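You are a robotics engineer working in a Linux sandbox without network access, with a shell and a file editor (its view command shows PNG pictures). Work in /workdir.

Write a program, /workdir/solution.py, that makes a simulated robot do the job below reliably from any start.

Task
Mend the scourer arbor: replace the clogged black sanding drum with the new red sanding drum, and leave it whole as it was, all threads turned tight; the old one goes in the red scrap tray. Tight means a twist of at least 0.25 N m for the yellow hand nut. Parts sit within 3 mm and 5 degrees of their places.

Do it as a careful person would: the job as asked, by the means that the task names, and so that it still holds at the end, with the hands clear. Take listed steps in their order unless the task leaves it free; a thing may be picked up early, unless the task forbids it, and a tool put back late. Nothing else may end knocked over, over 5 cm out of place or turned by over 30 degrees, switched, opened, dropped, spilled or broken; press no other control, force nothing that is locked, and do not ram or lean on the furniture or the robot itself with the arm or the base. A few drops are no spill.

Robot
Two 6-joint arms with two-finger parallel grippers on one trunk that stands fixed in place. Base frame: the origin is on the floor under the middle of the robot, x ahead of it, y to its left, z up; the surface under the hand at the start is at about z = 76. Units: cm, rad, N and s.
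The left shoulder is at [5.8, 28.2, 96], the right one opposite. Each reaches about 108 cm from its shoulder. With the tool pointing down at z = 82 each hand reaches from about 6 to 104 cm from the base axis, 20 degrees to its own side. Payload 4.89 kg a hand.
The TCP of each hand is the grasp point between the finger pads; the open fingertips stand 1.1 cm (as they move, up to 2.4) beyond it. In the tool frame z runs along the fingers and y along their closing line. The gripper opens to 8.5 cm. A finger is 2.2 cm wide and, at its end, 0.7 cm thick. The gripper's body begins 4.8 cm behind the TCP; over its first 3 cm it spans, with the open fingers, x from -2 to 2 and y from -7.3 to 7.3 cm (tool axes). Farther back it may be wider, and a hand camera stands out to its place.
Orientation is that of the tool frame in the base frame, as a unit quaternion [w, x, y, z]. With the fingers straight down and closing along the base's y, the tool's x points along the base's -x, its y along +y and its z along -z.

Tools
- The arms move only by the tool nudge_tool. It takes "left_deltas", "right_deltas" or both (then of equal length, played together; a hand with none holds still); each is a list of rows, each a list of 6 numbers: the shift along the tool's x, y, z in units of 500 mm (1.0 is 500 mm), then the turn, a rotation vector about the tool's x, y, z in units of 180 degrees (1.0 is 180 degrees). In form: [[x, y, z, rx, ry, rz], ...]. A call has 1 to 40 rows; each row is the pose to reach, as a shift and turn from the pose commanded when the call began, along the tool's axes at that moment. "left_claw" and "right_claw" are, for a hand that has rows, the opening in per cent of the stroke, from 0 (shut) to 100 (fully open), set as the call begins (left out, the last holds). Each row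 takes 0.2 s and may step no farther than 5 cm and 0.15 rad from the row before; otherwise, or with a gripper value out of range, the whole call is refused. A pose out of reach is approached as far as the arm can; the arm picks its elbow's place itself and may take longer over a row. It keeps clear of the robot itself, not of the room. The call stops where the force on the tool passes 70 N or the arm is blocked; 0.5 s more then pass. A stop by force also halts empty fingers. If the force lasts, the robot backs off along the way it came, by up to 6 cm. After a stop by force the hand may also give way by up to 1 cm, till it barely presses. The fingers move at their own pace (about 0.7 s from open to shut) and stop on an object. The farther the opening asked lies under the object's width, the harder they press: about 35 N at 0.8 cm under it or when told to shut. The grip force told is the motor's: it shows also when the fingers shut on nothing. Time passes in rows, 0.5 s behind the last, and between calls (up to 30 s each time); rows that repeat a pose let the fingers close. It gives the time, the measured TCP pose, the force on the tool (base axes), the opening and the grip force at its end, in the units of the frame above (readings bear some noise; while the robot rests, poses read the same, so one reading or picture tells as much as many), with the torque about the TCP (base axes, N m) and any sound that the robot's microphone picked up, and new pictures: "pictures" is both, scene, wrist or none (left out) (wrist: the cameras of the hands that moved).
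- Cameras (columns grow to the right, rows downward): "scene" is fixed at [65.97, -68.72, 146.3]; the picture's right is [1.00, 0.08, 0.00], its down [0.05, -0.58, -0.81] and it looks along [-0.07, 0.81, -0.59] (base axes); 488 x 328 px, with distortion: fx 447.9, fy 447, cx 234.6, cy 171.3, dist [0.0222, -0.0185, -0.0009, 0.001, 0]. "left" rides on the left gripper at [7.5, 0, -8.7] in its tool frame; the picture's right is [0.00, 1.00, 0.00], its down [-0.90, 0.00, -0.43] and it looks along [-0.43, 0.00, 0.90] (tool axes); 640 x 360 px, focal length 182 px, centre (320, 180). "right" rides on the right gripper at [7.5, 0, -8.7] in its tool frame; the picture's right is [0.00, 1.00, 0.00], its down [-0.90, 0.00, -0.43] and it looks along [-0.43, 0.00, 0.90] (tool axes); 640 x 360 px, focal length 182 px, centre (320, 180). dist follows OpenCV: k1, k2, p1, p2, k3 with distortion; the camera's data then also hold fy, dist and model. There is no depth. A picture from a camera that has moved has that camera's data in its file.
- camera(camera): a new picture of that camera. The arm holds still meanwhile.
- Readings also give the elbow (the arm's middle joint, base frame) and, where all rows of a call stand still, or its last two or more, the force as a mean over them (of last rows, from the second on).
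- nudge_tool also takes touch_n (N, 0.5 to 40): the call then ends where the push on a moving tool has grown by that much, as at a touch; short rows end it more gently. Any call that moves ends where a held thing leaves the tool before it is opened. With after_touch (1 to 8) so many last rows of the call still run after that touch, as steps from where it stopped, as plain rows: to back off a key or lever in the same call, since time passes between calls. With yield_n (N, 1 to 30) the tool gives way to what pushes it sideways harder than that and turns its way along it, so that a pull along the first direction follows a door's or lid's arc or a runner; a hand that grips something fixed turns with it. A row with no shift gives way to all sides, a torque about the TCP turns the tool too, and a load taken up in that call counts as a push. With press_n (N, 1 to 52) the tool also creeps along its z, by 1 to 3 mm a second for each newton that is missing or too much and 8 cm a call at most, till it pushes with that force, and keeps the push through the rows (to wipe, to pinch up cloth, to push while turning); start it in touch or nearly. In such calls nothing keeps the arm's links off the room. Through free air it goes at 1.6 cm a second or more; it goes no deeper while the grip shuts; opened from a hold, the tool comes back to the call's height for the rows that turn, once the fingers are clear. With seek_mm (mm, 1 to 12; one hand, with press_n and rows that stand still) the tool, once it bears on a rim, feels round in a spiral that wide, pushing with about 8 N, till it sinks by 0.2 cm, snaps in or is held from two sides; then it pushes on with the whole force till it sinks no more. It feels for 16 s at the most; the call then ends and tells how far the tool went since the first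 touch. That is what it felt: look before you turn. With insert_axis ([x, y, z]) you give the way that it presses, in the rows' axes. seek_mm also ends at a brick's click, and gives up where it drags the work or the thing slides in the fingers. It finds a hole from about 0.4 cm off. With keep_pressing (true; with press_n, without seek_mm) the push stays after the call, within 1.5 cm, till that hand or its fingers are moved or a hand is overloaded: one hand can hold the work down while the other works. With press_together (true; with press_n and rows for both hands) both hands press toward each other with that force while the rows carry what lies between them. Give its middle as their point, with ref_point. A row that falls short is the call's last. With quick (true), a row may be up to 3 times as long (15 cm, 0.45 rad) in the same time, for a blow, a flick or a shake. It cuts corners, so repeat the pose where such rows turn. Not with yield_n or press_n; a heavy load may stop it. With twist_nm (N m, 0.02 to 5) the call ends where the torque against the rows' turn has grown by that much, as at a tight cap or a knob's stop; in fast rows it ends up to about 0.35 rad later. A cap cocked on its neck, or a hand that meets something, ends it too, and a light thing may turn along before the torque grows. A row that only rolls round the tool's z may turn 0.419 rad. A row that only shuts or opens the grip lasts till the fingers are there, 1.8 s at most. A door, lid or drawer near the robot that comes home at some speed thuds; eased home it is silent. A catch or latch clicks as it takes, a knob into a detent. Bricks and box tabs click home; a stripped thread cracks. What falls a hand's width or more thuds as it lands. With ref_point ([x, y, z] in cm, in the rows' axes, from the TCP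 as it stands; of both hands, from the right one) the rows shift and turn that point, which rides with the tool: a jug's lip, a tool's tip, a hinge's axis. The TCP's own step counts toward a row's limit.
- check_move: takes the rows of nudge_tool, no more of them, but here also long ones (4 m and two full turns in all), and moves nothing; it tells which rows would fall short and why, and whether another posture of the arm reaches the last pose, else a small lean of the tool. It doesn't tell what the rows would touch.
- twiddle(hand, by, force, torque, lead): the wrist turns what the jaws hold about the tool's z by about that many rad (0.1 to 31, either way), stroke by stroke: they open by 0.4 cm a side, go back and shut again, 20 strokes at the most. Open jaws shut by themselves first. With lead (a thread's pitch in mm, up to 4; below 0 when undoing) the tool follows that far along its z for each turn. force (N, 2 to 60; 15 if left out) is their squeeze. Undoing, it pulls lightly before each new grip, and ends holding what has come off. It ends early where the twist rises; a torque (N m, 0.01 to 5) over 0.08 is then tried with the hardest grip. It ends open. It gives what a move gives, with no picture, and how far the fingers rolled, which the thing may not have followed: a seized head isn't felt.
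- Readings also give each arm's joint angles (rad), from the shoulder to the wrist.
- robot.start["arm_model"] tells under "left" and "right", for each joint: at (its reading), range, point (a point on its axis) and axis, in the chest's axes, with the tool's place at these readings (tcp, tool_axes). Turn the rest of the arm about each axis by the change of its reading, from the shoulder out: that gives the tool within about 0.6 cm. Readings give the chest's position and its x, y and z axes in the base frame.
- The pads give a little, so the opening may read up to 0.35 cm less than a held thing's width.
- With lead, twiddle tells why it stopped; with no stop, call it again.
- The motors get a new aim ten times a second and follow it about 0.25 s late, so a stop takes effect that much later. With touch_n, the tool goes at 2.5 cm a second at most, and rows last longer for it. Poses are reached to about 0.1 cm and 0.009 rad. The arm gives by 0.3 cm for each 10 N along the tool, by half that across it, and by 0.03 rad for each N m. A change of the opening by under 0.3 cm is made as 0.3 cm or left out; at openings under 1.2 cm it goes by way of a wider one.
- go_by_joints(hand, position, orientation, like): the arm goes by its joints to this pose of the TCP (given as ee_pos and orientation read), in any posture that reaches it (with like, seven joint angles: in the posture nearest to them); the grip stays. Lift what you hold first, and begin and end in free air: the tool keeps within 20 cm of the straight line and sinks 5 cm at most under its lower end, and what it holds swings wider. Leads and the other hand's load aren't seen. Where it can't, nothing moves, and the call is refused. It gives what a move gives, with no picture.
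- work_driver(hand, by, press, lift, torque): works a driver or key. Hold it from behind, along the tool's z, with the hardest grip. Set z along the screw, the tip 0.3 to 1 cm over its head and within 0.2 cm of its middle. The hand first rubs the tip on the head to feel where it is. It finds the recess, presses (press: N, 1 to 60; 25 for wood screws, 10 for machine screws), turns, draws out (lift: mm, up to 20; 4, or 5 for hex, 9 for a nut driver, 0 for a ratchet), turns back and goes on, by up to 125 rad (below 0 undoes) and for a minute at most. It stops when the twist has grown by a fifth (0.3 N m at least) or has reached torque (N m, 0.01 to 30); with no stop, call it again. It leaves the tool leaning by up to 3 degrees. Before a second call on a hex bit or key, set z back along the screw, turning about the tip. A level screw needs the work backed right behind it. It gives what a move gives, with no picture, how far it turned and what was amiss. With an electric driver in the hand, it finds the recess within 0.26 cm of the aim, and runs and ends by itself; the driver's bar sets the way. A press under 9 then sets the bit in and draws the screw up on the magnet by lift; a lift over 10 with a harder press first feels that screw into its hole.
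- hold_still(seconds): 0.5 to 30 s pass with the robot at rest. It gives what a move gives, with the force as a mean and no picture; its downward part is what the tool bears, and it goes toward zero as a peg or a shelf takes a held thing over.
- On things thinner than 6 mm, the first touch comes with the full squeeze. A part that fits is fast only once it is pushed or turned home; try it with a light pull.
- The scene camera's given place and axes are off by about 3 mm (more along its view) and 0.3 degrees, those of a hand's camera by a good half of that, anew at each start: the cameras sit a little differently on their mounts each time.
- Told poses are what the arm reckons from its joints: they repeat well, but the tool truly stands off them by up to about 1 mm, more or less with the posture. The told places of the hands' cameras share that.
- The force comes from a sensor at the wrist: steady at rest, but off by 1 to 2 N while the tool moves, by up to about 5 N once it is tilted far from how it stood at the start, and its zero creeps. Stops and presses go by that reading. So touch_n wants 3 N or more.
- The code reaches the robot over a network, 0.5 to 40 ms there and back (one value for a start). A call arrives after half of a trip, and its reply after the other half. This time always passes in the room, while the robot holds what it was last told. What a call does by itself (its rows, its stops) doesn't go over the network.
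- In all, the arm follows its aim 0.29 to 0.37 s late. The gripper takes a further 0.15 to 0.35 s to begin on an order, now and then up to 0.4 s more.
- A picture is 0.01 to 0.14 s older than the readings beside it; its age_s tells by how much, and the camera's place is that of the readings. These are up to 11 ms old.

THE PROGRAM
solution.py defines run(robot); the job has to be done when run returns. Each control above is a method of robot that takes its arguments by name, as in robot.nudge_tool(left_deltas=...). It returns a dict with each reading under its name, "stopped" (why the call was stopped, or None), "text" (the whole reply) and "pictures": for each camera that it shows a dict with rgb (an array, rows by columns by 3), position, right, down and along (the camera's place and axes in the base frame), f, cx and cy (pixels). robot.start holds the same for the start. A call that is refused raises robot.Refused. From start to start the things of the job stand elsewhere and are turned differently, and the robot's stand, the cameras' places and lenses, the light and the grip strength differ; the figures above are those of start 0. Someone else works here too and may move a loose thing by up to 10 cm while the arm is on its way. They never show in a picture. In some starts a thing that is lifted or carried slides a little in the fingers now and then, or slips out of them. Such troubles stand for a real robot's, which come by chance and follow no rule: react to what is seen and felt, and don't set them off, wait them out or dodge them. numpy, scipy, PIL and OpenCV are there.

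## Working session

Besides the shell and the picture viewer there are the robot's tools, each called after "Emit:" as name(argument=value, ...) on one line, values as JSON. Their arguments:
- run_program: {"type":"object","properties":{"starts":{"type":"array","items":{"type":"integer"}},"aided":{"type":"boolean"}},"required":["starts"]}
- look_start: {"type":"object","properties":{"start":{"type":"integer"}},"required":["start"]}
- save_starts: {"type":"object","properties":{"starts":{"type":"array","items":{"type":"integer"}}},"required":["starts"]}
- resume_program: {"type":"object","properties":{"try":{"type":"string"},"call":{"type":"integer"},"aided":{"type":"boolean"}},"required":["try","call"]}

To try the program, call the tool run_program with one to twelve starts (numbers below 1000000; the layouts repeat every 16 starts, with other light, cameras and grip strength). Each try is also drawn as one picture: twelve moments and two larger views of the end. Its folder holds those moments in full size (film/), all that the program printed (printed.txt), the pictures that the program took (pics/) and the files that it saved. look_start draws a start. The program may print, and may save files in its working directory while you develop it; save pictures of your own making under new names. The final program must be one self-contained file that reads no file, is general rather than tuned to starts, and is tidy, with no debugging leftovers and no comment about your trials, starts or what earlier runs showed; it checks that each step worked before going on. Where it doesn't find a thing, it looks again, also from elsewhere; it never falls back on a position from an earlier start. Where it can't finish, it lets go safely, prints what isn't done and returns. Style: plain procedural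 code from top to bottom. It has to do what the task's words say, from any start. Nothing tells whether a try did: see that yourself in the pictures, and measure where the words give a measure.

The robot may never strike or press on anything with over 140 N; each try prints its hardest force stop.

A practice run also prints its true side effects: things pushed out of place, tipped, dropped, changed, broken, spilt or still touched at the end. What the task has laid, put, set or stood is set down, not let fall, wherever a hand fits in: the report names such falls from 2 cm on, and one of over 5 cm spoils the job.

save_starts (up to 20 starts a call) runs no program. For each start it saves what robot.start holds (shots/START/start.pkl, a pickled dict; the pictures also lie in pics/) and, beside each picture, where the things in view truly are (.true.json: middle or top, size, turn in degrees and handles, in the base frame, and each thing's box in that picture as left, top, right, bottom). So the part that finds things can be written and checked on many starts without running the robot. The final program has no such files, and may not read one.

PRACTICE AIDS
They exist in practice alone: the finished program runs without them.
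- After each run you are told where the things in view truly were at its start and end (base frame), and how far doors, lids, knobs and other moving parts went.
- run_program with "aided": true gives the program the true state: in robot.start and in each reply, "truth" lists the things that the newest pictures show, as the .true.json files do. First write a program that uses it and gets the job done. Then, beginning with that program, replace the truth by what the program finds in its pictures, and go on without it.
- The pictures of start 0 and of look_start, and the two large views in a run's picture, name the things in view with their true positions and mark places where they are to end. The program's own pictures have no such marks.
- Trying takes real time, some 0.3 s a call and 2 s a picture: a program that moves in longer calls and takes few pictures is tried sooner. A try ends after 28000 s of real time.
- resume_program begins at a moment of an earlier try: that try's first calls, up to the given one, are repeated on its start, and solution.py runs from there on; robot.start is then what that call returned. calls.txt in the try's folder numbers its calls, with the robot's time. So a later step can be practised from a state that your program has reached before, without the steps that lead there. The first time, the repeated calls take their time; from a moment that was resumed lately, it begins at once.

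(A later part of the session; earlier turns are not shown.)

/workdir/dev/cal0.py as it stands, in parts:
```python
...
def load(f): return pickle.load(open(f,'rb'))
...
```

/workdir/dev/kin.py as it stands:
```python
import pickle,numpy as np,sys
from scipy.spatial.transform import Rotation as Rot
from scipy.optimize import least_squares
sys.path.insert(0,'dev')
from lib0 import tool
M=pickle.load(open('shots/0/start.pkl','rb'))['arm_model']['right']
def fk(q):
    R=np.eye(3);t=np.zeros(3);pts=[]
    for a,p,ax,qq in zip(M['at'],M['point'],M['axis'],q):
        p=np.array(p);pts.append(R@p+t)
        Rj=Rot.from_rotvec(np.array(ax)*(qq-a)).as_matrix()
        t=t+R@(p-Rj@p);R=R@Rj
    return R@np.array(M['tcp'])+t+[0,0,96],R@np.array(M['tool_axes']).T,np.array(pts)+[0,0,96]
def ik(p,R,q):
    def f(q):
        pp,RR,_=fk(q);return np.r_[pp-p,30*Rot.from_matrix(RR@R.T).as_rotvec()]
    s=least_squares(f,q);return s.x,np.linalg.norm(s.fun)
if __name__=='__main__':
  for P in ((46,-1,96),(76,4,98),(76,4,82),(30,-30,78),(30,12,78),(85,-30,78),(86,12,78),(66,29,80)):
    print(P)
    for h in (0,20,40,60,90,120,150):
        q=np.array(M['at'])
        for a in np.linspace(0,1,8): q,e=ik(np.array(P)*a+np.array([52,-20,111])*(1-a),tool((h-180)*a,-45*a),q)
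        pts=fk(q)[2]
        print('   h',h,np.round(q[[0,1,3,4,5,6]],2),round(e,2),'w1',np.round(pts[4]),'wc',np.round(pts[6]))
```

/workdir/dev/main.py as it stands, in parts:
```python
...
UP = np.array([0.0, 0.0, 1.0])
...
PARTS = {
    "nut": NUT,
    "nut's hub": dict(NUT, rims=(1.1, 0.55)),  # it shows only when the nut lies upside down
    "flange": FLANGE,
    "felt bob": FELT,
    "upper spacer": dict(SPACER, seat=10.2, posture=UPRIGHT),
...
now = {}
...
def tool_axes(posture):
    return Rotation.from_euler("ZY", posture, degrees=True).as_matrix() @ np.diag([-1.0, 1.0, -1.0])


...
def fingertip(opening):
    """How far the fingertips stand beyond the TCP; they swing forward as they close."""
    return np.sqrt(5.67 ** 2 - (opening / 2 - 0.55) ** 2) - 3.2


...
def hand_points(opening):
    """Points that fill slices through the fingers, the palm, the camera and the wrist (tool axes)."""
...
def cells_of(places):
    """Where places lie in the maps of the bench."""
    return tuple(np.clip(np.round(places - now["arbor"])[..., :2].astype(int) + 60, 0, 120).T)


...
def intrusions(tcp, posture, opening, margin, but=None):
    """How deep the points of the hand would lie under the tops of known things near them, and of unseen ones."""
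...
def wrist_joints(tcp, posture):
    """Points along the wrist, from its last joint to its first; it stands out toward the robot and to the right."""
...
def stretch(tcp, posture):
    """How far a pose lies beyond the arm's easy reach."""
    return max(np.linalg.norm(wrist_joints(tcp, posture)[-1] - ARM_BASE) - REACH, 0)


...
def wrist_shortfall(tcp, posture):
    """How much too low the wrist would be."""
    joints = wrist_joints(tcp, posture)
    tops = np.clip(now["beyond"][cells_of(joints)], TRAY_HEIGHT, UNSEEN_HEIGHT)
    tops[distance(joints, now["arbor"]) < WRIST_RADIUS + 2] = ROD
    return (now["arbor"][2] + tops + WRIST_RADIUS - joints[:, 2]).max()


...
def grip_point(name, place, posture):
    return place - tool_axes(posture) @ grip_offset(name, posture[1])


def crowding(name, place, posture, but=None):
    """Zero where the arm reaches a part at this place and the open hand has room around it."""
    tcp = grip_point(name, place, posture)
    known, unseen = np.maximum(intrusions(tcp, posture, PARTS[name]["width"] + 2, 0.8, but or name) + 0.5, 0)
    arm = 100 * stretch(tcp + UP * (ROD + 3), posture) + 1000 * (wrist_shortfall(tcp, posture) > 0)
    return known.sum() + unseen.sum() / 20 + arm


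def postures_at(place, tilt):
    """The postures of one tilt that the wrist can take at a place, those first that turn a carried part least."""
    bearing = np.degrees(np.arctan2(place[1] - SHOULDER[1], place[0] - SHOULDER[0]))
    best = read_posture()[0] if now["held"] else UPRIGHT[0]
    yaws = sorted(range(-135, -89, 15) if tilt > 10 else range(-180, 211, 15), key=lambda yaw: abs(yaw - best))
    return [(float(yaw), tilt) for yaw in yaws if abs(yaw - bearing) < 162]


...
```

```bash
cd /workdir && grep -n "== gather" -A1 runs/026_start70/trace.txt | grep look | head -12; cat > /tmp/t.py <<'EOF'
import sys,numpy as np,glob
sys.path.insert(0,'dev'); import main as M; from crops import *
ps=sorted(glob.glob('runs/026_start70/p*.pkl'))
d=load(ps[-1]); n=M.now
print([((p-n['arbor'])[:2].round(1).tolist(),y) for p,y in n['tried']])
name='lower spacer'; place=n['places'][name]; print(place-n['arbor'])
rows=[]
for tilt in (0.,-25.,45.):
    for p in M.postures_at(place,tilt):
        tcp=M.grip_point(name,place,p)
        k,u=np.maximum(M.intrusions(tcp,p,5.2,0.8,name)+0.5,0)
        rows.append((M.crowding(name,place,p),p,k.sum(),u.sum()/20,M.stretch(tcp,p),M.stretch(tcp+M.UP*19.3,p),M.wrist_shortfall(tcp,p)))
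for r in sorted(rows)[:22]: print(round(r[0]),r[1],np.round(r[2:],1))
print(n['beyond'][70:85,40:75:2].round().astype(int))
d=load(sorted(glob.glob('runs/026_start62/p*.pkl'))[27]); A=M.now['arbor']
import kin as K
for sp,p in (((-8,-23),(-135,45)),((-8,-23),(-120,45)),((-8,-23),(-105,45)),((-8,-23),(-90,45)),((-15,-19),(-135,45)),((-15,-19),(-90,45)),((-16,-23),(-90,45)),((-16,-30),(-90,0))):
  for h in (0,8):
    t=M.grip_point('lower spacer',A+(*sp,h),p); w=M.wrist_joints(t,p)
    q=np.array(K.M['at'])
    for a in np.linspace(0,1,10): q,e=K.ik(t*a+np.array([52,-20,111])*(1-a),M.tool_axes(np.array(p)*a),q)
    print(sp,p,h,w[0].round(),w[3].round(),w[-1].round(),np.linalg.norm(w[-1]-M.ARM_BASE).round(1),q.round(2))
EOF
python /tmp/t.py; grep -h "" runs/026_start62/calls.txt | head -3; ls runs/026_start62 runs/026_start62/film
```

```text
239-   562    look 46
251-   585    look 48
263-   610    look 50
275-   631    look 52
287-   652    look 54
299-   673    look 56
311-   697    look 58
323-   722    look 60
[([6.9, -11.9], -90.0), ([16.3, -9.6], 0.0), ([16.3, -9.6], -135.0), ([16.3, -9.6], -90.0), ([16.3, -9.6], -60.0), ([16.3, -9.6], -30.0), ([16.3, -9.9], 0.0), ([16.3, -9.6], -135.0), ([16.3, -9.6], -90.0)]
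[16.3 -9.6  0. ]
20 (0.0, -25.0) [ 0.  19.6  0.   0.  -9.2]
20 (-135.0, 45.0) [ 0.  20.5  0.   0.  -2.2]
21 (15.0, -25.0) [ 0. 21.  0.  0. -9.]
22 (45.0, -25.0) [ 0.  21.7  0.   0.  -9.7]
22 (30.0, -25.0) [ 0.  21.8  0.   0.  -9.2]
23 (60.0, -25.0) [  0.   22.9   0.    0.  -10.5]
23 (-120.0, 45.0) [ 0.  23.3  0.   0.  -3.6]
25 (-90.0, 0.0) [  0.   25.2   0.    0.  -15.3]
25 (90.0, 0.0) [  0.   25.2   0.    0.  -15.3]
25 (-60.0, 0.0) [  0.   25.3   0.    0.  -15.3]
25 (60.0, 0.0) [  0.   25.3   0.    0.  -15.3]
26 (-75.0, 0.0) [  0.   25.5   0.    0.  -15.3]
26 (75.0, 0.0) [  0.   25.5   0.    0.  -15.3]
26 (105.0, 0.0) [  0.   26.3   0.    0.  -15.3]
26 (-105.0, 0.0) [  0.   26.3   0.    0.  -15.3]
26 (120.0, 0.0) [  0.   26.5   0.    0.  -15.3]
26 (-120.0, 0.0) [  0.   26.5   0.    0.  -15.3]
27 (-75.0, -25.0) [ 0.  26.6  0.   0.  -0.1]
27 (75.0, -25.0) [  0.   26.6   0.    0.  -11.6]
27 (-45.0, 0.0) [  0.   26.9   0.    0.  -15.3]
27 (45.0, 0.0) [  0.   26.9   0.    0.  -15.3]
28 (-135.0, 0.0) [  0.   28.4   0.    0.  -15.3]
[[-5 -5 -5 -5 -5 -5 -5 -5 -5 -5 -5 -5 -5 -5 -5 -5 -4 -3]
 [-4 -4 -4 -4 -4 -4 -4 -4 -4 -4 -4 -4 -4 -4 -4 -4 -4 -2]
 [-3 -3 -3 -3 -3 -3 -3 -3 -3 -3 -3 -3 -3 -3 -3 -3 -3 -2]
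 [-2 -2 -2 -2 -2 -2 -2 -2 -2 -2 -2 -2 -2 -2 -2 -2 -2 -1]
 [-1 -1 -1 -1 -1 -1 -1 -1 -1 -1 -1 -1 -1 -1 -1 -1 -1 -1]
 [ 1  1  1  1  1  1  1  1  1  1  1  1  1  1  1  1  1  1]
 [ 2  2  2  2  2  2  2  2  2  2  2  2  2  2  2  2  2  2]
 [ 3  3  3  3  3  3  3  3  3  3  3  3  3  3  3  3  3  3]
 [ 4  4  4  4  4  4  4  4  4  4  4  4  4  4  4  4  4  4]
 [ 5  5  5  5  5  5  5  5  5  5  5  5  5  5  5  5  5  5]
 [ 6  6  6  6  6  6  6  6  6  6  6  6  6  6  6  6  6  6]
 [ 7  7  7  7  7  7  7  7  7  7  7  7  7  7  7  7  7  7]
 [ 8  8  8  8  8  8  8  8  8  8  8  8  8  8  8  8  8  8]
 [ 9  9  9  9  9  9  9  9  9  9  9  9  9  9  9  9  9  9]
 [10 10 10 10 10 10 10 10 10 10 10 10 10 10 10 10 10 10]]
(-8, -23) (-135, 45) 0 [ 25. -37.  96.] [ 17. -32.  93.] [ 11. -44.  93.] 6.3 [-0.47  1.16 -0.    3.01  4.47  0.83  2.01]
(-8, -23) (-135, 45) 8 [ 25. -37. 104.] [ 17. -32. 101.] [ 11. -44. 101.] 7.2 [-0.47 -0.18  0.    2.98  3.11  0.83  2.01]
(-8, -23) (-120, 45) 0 [ 29. -40.  96.] [ 20. -35.  96.] [ 14. -46.  96.] 9.0 [-0.51  0.51  0.    2.94  3.46  0.79  1.59]
(-8, -23) (-120, 45) 8 [ 29. -40. 104.] [ 20. -35. 104.] [ 14. -46. 104.] 11.8 [-0.51 -0.29 -0.    2.86  2.58  0.79  1.59]
(-8, -23) (-105, 45) 0 [ 33. -41.  96.] [ 25. -37.  98.] [ 19. -48.  98.] 14.3 [-0.49  0.26  0.    2.8   2.84  0.81  1.25]
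(-8, -23) (-105, 45) 8 [ 33. -41. 104.] [ 25. -37. 106.] [ 19. -48. 106.] 17.4 [-0.49 -0.22 -0.    2.72  2.28  0.81  1.25]
(-8, -23) (-90, 45) 0 [ 38. -42.  96.] [ 30. -38. 100.] [ 24. -50. 100.] 20.3 [-0.43  0.23  0.    2.65  2.48  0.87  0.99]
(-8, -23) (-90, 45) 8 [ 38. -42. 104.] [ 30. -38. 108.] [ 24. -50. 108.] 23.1 [-0.43 -0.11  0.    2.57  2.07  0.87  0.99]
(-15, -19) (-135, 45) 0 [ 18. -33.  96.] [ 10. -29.  92.] [  5. -41.  92.] 4.1 [-0.41  4.18 -0.    3.2   7.73  0.85  2.08]
(-15, -19) (-135, 45) 8 [ 18. -33. 104.] [ 10. -29. 100.] [  5. -41. 100.] 4.7 [-0.41 -1.14  0.    3.06  2.27  0.85  2.08]
(-15, -19) (-90, 45) 0 [ 31. -38.  96.] [ 22. -34.  99.] [ 18. -46.  99.] 12.7 [-0.4   0.14  0.    2.84  2.61  0.86  1.03]
(-15, -19) (-90, 45) 8 [ 31. -38. 104.] [ 22. -34. 107.] [ 18. -46. 107.] 16.8 [-0.4  -0.35  0.    2.74  2.01  0.86  1.03]
(-16, -23) (-90, 45) 0 [ 30. -42.  96.] [ 23. -37. 101.] [ 16. -48. 101.] 12.2 [-0.59  0.02  0.    2.85  2.37  0.94  0.81]
(-16, -23) (-90, 45) 8 [ 30. -42. 104.] [ 23. -37. 109.] [ 16. -48. 109.] 17.0 [-0.59 -0.45  0.    2.73  1.78  0.94  0.81]
(-16, -30) (-90, 0) 0 [ 30. -31. 103.] [ 20. -30. 103.] [ 19. -43. 103.] 14.5 [-0.1  -0.09  0.    2.79  2.71  1.57  1.47]
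(-16, -30) (-90, 0) 8 [ 30. -31. 111.] [ 20. -30. 111.] [ 19. -43. 111.] 19.6 [-0.1  -0.45 -0.    2.66  2.21  1.57  1.47]
1 2.3 s nudge_tool
2 4.5 s nudge_tool
3 4.5 s camera
runs/026_start62:
calls.txt
film
film.png
p001.pkl
p002.pkl
p003.pkl
p004.pkl
p005.pkl
p006.pkl
p007.pkl
p008.pkl
p009.pkl
p010.pkl
p011.pkl
p012.pkl
p013.pkl
p014.pkl
p015.pkl
p016.pkl
p017.pkl
p018.pkl
p019.pkl
p020.pkl
p021.pkl
p022.pkl
p023.pkl
p024.pkl
p025.pkl
p026.pkl
p027.pkl
p028.pkl
p029.pkl
p030.pkl
p031.pkl
p032.pkl
p033.pkl
pics
printed.txt
solution.py
trace.txt

runs/026_start62/film:
00_0s.png
01_17s.png
02_31s.png
03_50s.png
04_133s.png
05_251s.png
06_281s.png
07_312s.png
08_350s.png
09_412s.png
10_459s.png
11_494s.png
```

View /workdir/runs/026_start62/film.png

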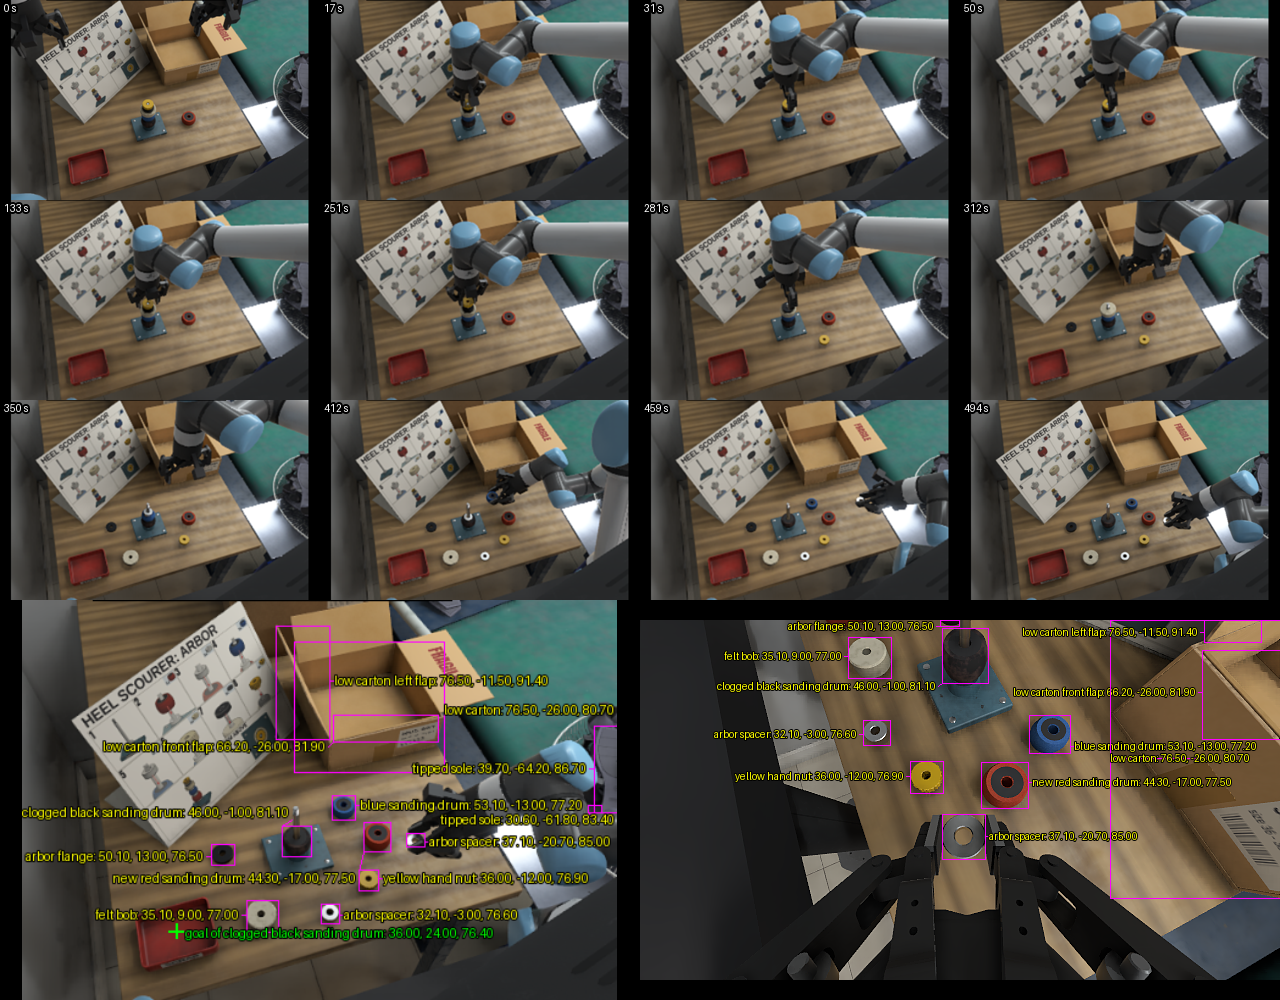

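View /workdir/runs/026_start70/film.png

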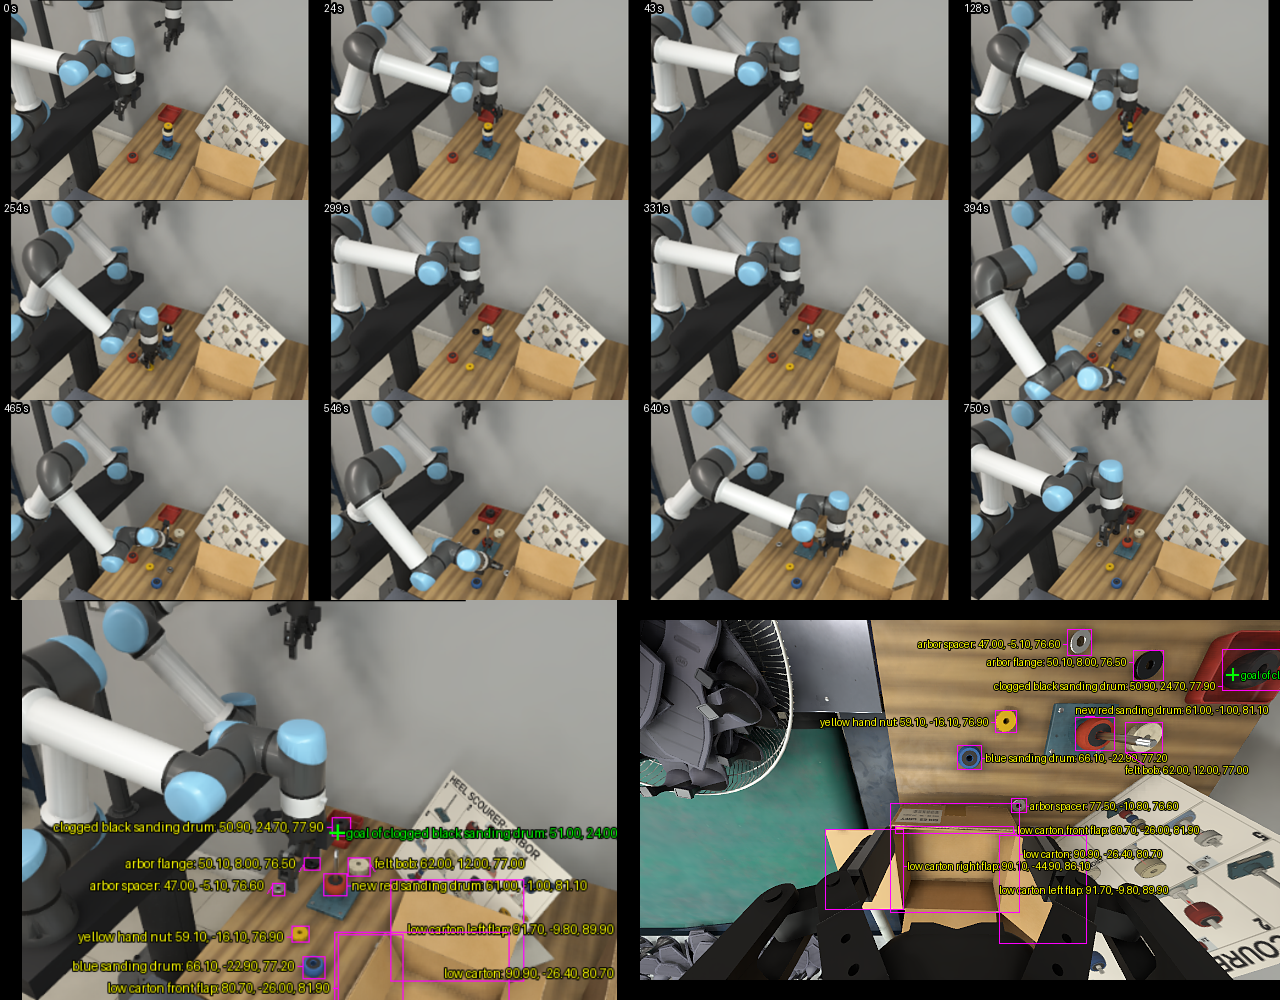

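```bash
cd /workdir && cat > dev/study_carton.py <<'EOF'
import sys,numpy as np,glob
sys.path.insert(0,'dev'); import main as M; from crops import *
from main import UP
d=load(sorted(glob.glob('runs/026_start70/p*.pkl'))[-1]); n=M.now
A0=n['arbor'].copy(); rel={k:v-A0 for k,v in n['places'].items()}; tray=n['tray']-A0
def dense(opening):
    half=opening/2
    sl=[(M.fingertip(opening),-1.1,1.1,half+0.7),(-1.5,-1.3,1.3,half+1.8),(-4.8,-2,2,half+3.1),(-8,-2,2,half+3.1)]
    pts=[]
    for a,b in zip(sl,sl[1:]):
        for s in np.linspace(0,1,5):
            z,bk,fr,sd=np.array(a)*(1-s)+np.array(b)*s
            pts+=[(x,y,z) for x in (bk,0,fr) for y in np.linspace(-sd,sd,13)]
    pts+=[(x,y,z) for z in (-8,-10,-12) for x in np.linspace(-4.5,9.7,12) for y in np.linspace(-3.8,3.8,5) if x>0 or np.hypot(x,y)<4.6]
    pts+=[(4.3*np.cos(a),4.3*np.sin(a),z) for z in range(-12,-25,-2) for a in np.linspace(0,6.28,16)]
    return np.array(pts)
def pen(P):
    x,y,z=(P-n['arbor']).T
    box=np.min([x-17.6,-12.7-y,y+49,10.2-z],axis=0)
    flap=np.min([x-17.6,(-12.7+(z-9.9)*0.37)-y,y+14,20.5-z],axis=0)
    return np.maximum(box,flap).max()
def base(name,place,p):
    tcp=M.grip_point(name,place,p)
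    k,u=np.maximum(M.intrusions(tcp,p,M.PARTS[name]['width']+2,0.8,name)+0.5,0)
    w=np.linalg.norm(M.wrist_joints(tcp,p)[-1]-M.ARM_BASE)
    return tcp,k.sum(),u.sum()/20,1000*(M.wrist_shortfall(tcp,p)>0)+100*max(0,18-w)
def run(name,yaws45,tilts):
    out={}
    D=dense(M.PARTS[name]['width']+2.4); H=M.hand_points(M.PARTS[name]['width']+2); r=M.PARTS[name]['width']/2
    for A in ((46,-1),(61,-1),(71,4),(76,4)):
        n['arbor']=np.array([*A,76.]); n['tray']=n['arbor']+tray; n['places']={k:n['arbor']+v for k,v in rel.items() if k not in ('lower spacer','blue drum')}
        for x in np.arange(10,17.6-r,1.0):
            for y in range(-34,2,4):
                place=n['arbor']+(x,y,0); rows=[]
                for tilt in tilts:
                    for yaw in (yaws45 if tilt>10 else range(-135,166,15)):
                        p=(float(yaw),float(tilt)); R=M.tool_axes(p); f=R[:,2]
                        tcp,k,u,arm=base(name,place,p)
                        if arm>500: continue
                        pts=tcp+H@R.T; b=np.maximum(n['beyond'][M.cells_of(pts)],0)*(pts[:,2]<76+22)
                        P=tcp+D@R.T
                        final=max(pen(P-f*s) for s in (0,3,6,10,15)); vert=max(pen(P+UP*s) for s in (0,3,6,9,12,15))
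                        st0=100*M.stretch(tcp+UP*19.3,p); st1=100*max(M.stretch(tcp,p),M.stretch(tcp-f*19.3/-f[2],p))
                        rows.append(dict(final=final,vert=vert,v0=k+u+arm+st0+abs(tilt)/20,v1=k+arm+st1+(b**2).sum()/100+abs(tilt)/20,v2=k+arm+st1+(b**3).sum()/300+abs(tilt)/20,v3=k+arm+st1+b.sum()/20+abs(tilt)/20,ok=k+arm+st1<1,p=p))
                key=(x,)
                res=[min(rows,key=lambda r:r['v0'])['vert']<0]+[min(rows,key=lambda r:r[v])['final']<0 for v in ('v0','v1','v2','v3')]+[any(r['ok'] and r['final']<0 for r in rows)]
                out.setdefault(key,[]).append(res)
    print(name,tilts,yaws45)
    for k,v in out.items(): print('  x',k[0],'vert/v0, axial v0 v1 v2 v3, best',np.mean(v,axis=0).round(2))
if __name__=='__main__':
    name=sys.argv[1]
    run(name,range(-135,-89,15),(0,-25,45))
    run(name,range(-180,-89,15),(0,-25,-35,45))
EOF
(python dev/study_carton.py "lower spacer" > /tmp/a.txt &  python dev/study_carton.py "new drum" > /tmp/b.txt; wait); cat /tmp/a.txt /tmp/b.txt
```

```text
lower spacer (0, -25, 45) range(-135, -89, 15)
  x 10.0 vert/v0, axial v0 v1 v2 v3, best [1. 1. 1. 1. 1. 1.]
  x 11.0 vert/v0, axial v0 v1 v2 v3, best [1. 1. 1. 1. 1. 1.]
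  x 12.0 vert/v0, axial v0 v1 v2 v3, best [1. 1. 1. 1. 1. 1.]
  x 13.0 vert/v0, axial v0 v1 v2 v3, best [1. 1. 1. 1. 1. 1.]
  x 14.0 vert/v0, axial v0 v1 v2 v3, best [1. 1. 1. 1. 1. 1.]
  x 15.0 vert/v0, axial v0 v1 v2 v3, best [0.89 1.   1.   1.   1.   1.  ]
lower spacer (0, -25, -35, 45) range(-180, -89, 15)
  x 10.0 vert/v0, axial v0 v1 v2 v3, best [1. 1. 1. 1. 1. 1.]
  x 11.0 vert/v0, axial v0 v1 v2 v3, best [1. 1. 1. 1. 1. 1.]
  x 12.0 vert/v0, axial v0 v1 v2 v3, best [1. 1. 1. 1. 1. 1.]
  x 13.0 vert/v0, axial v0 v1 v2 v3, best [1. 1. 1. 1. 1. 1.]
  x 14.0 vert/v0, axial v0 v1 v2 v3, best [1. 1. 1. 1. 1. 1.]
  x 15.0 vert/v0, axial v0 v1 v2 v3, best [1. 1. 1. 1. 1. 1.]
new drum (0, -25, 45) range(-135, -89, 15)
  x 10.0 vert/v0, axial v0 v1 v2 v3, best [1. 1. 1. 1. 1. 1.]
  x 11.0 vert/v0, axial v0 v1 v2 v3, best [1. 1. 1. 1. 1. 1.]
  x 12.0 vert/v0, axial v0 v1 v2 v3, best [1. 1. 1. 1. 1. 1.]
  x 13.0 vert/v0, axial v0 v1 v2 v3, best [1. 1. 1. 1. 1. 1.]
  x 14.0 vert/v0, axial v0 v1 v2 v3, best [1. 1. 1. 1. 1. 1.]
new drum (0, -25, -35, 45) range(-180, -89, 15)
  x 10.0 vert/v0, axial v0 v1 v2 v3, best [1. 1. 1. 1. 1. 1.]
  x 11.0 vert/v0, axial v0 v1 v2 v3, best [1. 1. 1. 1. 1. 1.]
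  x 12.0 vert/v0, axial v0 v1 v2 v3, best [1. 1. 1. 1. 1. 1.]
  x 13.0 vert/v0, axial v0 v1 v2 v3, best [1. 1. 1. 1. 1. 1.]
  x 14.0 vert/v0, axial v0 v1 v2 v3, best [1. 1. 1. 1. 1. 1.]
```

```bash
cd /workdir && cat > dev/stat_moves.py <<'EOF'
import glob,re,ast,numpy as np
for r in sorted(glob.glob('runs/0[12]*_start*')):
    if r[5:8] in ('019','020','022','023','024','025','017'): continue
    try: L=open(r+'/trace.txt').read().split('\n')
    except Exception: continue
    prev=None; acts=[]
    for l in L:
        if ' == ' in l: acts.append(l.split('== ')[1][:46])
        m=re.search(r'^ *(\d+) survey (.*?) rod .*?(\{.*\})',l)
        if m:
            try: d=ast.literal_eval(m.group(3))
            except Exception: continue
            if prev:
                for k,v in d.items():
                    if k in prev and np.hypot(*(np.array(v)-prev[k]))>2.0 and not any('set_down' in a or 'gather' in a for a in acts):
                        dv=np.array(v)-prev[k]
                        print(r[5:],m.group(1),k,prev[k],'->',v,'d %.1f dir %.0f'%(np.hypot(*dv),np.degrees(np.arctan2(dv[1],dv[0]))),[a for a in acts if 'hover' in a or 'pick' in a][:2])
            prev=d; acts=[]
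EOF
python dev/stat_moves.py | cut -c1-200
```

```text
013_start1 661 blue drum (-15.1, 12.7) -> (-16.2, 5.1) d 7.7 dir -98 ['pick (blue drum (45.00 0.00))']
013_start2 672 blue drum (-13.6, 13.7) -> (-14.5, 6.9) d 6.9 dir -98 ['pick (blue drum (45.00 0.00))']
013_start2 887 nut (-7.9, -8.0) -> (-11.3, -6.1) d 3.9 dir 151 []
014_start10 875 flange (-7.1, 7.9) -> (-4.0, 5.5) d 3.9 dir -38 ['pick (flange (0.00 0.00))']
014_start12 528 upper spacer (-10.9, 2.8) -> (-13.4, 1.6) d 2.8 dir -154 []
014_start12 587 new drum (-5.0, -28.8) -> (-12.7, -24.6) d 8.8 dir 151 ['pick (new drum (45.00 0.00))']
014_start14 556 new drum (-1.9, -15.9) -> (-0.1, -14.5) d 2.3 dir 38 ['pick (new drum (45.00 0.00))']
014_start14 816 felt bob (3.1, 11.0) -> (10.4, 12.5) d 7.5 dir 12 ['pick (felt bob (0.00 0.00))']
014_start14 847 felt bob (10.4, 12.5) -> (3.4, 7.9) d 8.4 dir -147 ['pick (felt bob (0.00 0.00))']
015_start17 636 lower spacer (-14.7, 13.8) -> (-7.1, 4.1) d 12.3 dir -52 ['pick (lower spacer (-90.00 45.00))']
015_start21 964 felt bob (-6.0, -17.0) -> (-4.0, -11.0) d 6.3 dir 72 ['pick (felt bob (-90.00 0.00))']
016_start23 555 new drum (-13.1, -16.2) -> (-6.4, -11.7) d 8.1 dir 34 ['pick (new drum (-90.00 45.00))']
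016_start23 600 new drum (-6.4, -11.7) -> (10.4, -8.9) d 17.0 dir 9 ['pick (new drum (-90.00 45.00))']
016_start23 848 upper spacer (-12.0, -6.3) -> (-7.1, -3.6) d 5.6 dir 29 ['pick (upper spacer (-90.00 0.00))']
016_start24 939 flange (5.1, -13.8) -> (3.0, -9.6) d 4.7 dir 117 ['pick (flange (-90.00 0.00))']
016_start25 744 felt bob (-11.0, 9.4) -> (-10.3, 11.8) d 2.5 dir 74 ['pick (felt bob (-90.00 0.00))']
016_start25 831 flange (4.9, 14.0) -> (-1.9, 8.6) d 8.7 dir -142 ['pick (flange (-90.00 0.00))']
018_start44 592 new drum (-6.9, -22.0) -> (-9.6, -28.5) d 7.0 dir -113 ['hover_over (new drum (-90.00 45.00))']
018_start46 684 blue drum (-15.1, 0.2) -> (-9.6, 2.0) d 5.8 dir 18 ['hover_over (blue drum (-90.00 45.00))']
018_start47 765 felt bob (5.0, 13.7) -> (-0.1, -14.5) d 28.7 dir -100 ['hover_over (felt bob (-90.00 0.00))']
018_start47 1274 flange (0.5, -15.0) -> (-10.3, 24.4) d 40.9 dir 105 ['hover_over (flange (-90.00 0.00))', 'pick (flange [  0.13 -14.98   0.  ] (-90.00 0.']
018_start47 1575 old drum (-10.1, 25.0) -> (4.8, 13.9) d 18.6 dir -37 []
021_start52 590 lower spacer (10.0, -5.0) -> (2.0, -25.5) d 22.0 dir -111 ['hover_over (lower spacer (-120.00 45.00))']
021_start53 568 lower spacer (-8.9, -21.9) -> (-4.3, -18.0) d 6.0 dir 40 ['hover_over (lower spacer (-90.00 45.00))']
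021_start56 660 upper spacer (1.1, 14.6) -> (-0.1, 23.7) d 9.2 dir 98 ['hover_over (upper spacer (-90.00 0.00))']
021_start57 711 upper spacer (-11.9, -7.1) -> (-17.3, -8.5) d 5.6 dir -165 ['hover_over (upper spacer (-90.00 0.00))']
026_start63 701 felt bob (-11.0, 8.7) -> (-15.9, 5.1) d 6.1 dir -144 ['hover_over (felt bob (-90.00 0.00))']
026_start68 518 new drum (0.2, -22.2) -> (5.1, -30.6) d 9.7 dir -60 ['hover_over (new drum (-90.00 45.00))']
026_start70 558 lower spacer (6.9, -11.9) -> (16.3, -9.6) d 9.7 dir 14 ['hover_over (lower spacer (-90.00 45.00))']
```

```bash
cd /workdir && sed -e 's/for x in np.arange(10,17.6-r,1.0):/for x in (15.5,16,16.5,17.5,19):/; s/for y in range(-34,2,4):/for y in (range(-34,2,3) if x+r<=17.6 else range(-10,4,2)):/' dev/study_carton.py > /tmp/study2.py && python /tmp/study2.py "lower spacer"
```

```text
lower spacer (0, -25, 45) range(-135, -89, 15)
  x 15.5 vert/v0, axial v0 v1 v2 v3, best [0.17 0.33 0.92 0.92 0.42 1.  ]
  x 16 vert/v0, axial v0 v1 v2 v3, best [0.75 0.83 1.   1.   1.   1.  ]
  x 16.5 vert/v0, axial v0 v1 v2 v3, best [0.43 0.57 0.71 0.71 0.57 0.86]
  x 17.5 vert/v0, axial v0 v1 v2 v3, best [0.29 0.61 0.71 0.71 0.71 0.86]
  x 19 vert/v0, axial v0 v1 v2 v3, best [0.29 0.25 0.43 0.43 0.43 0.68]
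lower spacer (0, -25, -35, 45) range(-180, -89, 15)
  x 15.5 vert/v0, axial v0 v1 v2 v3, best [0.75 0.75 0.83 0.83 0.83 1.  ]
  x 16 vert/v0, axial v0 v1 v2 v3, best [0.79 0.88 0.92 1.   0.83 1.  ]
  x 16.5 vert/v0, axial v0 v1 v2 v3, best [0.43 0.71 0.86 0.86 0.86 0.93]
  x 17.5 vert/v0, axial v0 v1 v2 v3, best [0.43 0.71 0.71 0.71 0.71 0.86]
  x 19 vert/v0, axial v0 v1 v2 v3, best [0.21 0.5  0.71 0.71 0.71 0.86]
```

```bash
cd /workdir && sed -e 's|v2=k+arm+st1+(b\*\*3).sum()/300+abs(tilt)/20,v3=k+arm+st1+b.sum()/20+abs(tilt)/20|v2=k+arm+st0+(b**2*(pts[:,2]<88.5)).sum()/50+abs(tilt)/20,v3=k+arm+st0+(b**2*(pts[:,2]<92)).sum()/50+abs(tilt)/20|; s/^    run(name,range(-180.*//; s/final=max(pen(P-f\*s) for s in (0,3,6,10,15))/final=max(pen(P),*[pen(P+UP*4.5-f*s) for s in (0,3,6,10,15)])/; s/(15.5,16,16.5,17.5,19)/(13,14,15,15.5,16.01,16.5,17.5)/' /tmp/study2.py > /tmp/study3.py && python /tmp/study3.py "lower spacer"; sed -i 's/(13,14,15,15.5,16.01,16.5,17.5)/(12,13,14,14.7,16,17.5)/' /tmp/study3.py;  python /tmp/study3.py "new drum"
```

```text
lower spacer (0, -25, 45) range(-135, -89, 15)
  x 13 vert/v0, axial v0 v1 v2 v3, best [1. 1. 1. 1. 1. 1.]
  x 14 vert/v0, axial v0 v1 v2 v3, best [1. 1. 1. 1. 1. 1.]
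  x 15 vert/v0, axial v0 v1 v2 v3, best [1. 1. 1. 1. 1. 1.]
  x 15.5 vert/v0, axial v0 v1 v2 v3, best [0.17 0.33 0.92 0.92 0.92 1.  ]
  x 16.01 vert/v0, axial v0 v1 v2 v3, best [0.57 0.71 0.86 0.86 0.86 0.93]
  x 16.5 vert/v0, axial v0 v1 v2 v3, best [0.43 0.57 0.57 0.57 0.57 0.79]
  x 17.5 vert/v0, axial v0 v1 v2 v3, best [0.29 0.32 0.43 0.43 0.43 0.71]
new drum (0, -25, 45) range(-135, -89, 15)
  x 12 vert/v0, axial v0 v1 v2 v3, best [0.96 0.96 1.   1.   1.   1.  ]
  x 13 vert/v0, axial v0 v1 v2 v3, best [1. 1. 1. 1. 1. 1.]
  x 14 vert/v0, axial v0 v1 v2 v3, best [1. 1. 1. 1. 1. 1.]
  x 14.7 vert/v0, axial v0 v1 v2 v3, best [0.83 0.92 1.   1.   1.   1.  ]
  x 16 vert/v0, axial v0 v1 v2 v3, best [0.29 0.43 0.57 0.57 0.57 0.75]
  x 17.5 vert/v0, axial v0 v1 v2 v3, best [0.14 0.29 0.29 0.29 0.29 0.61]
```

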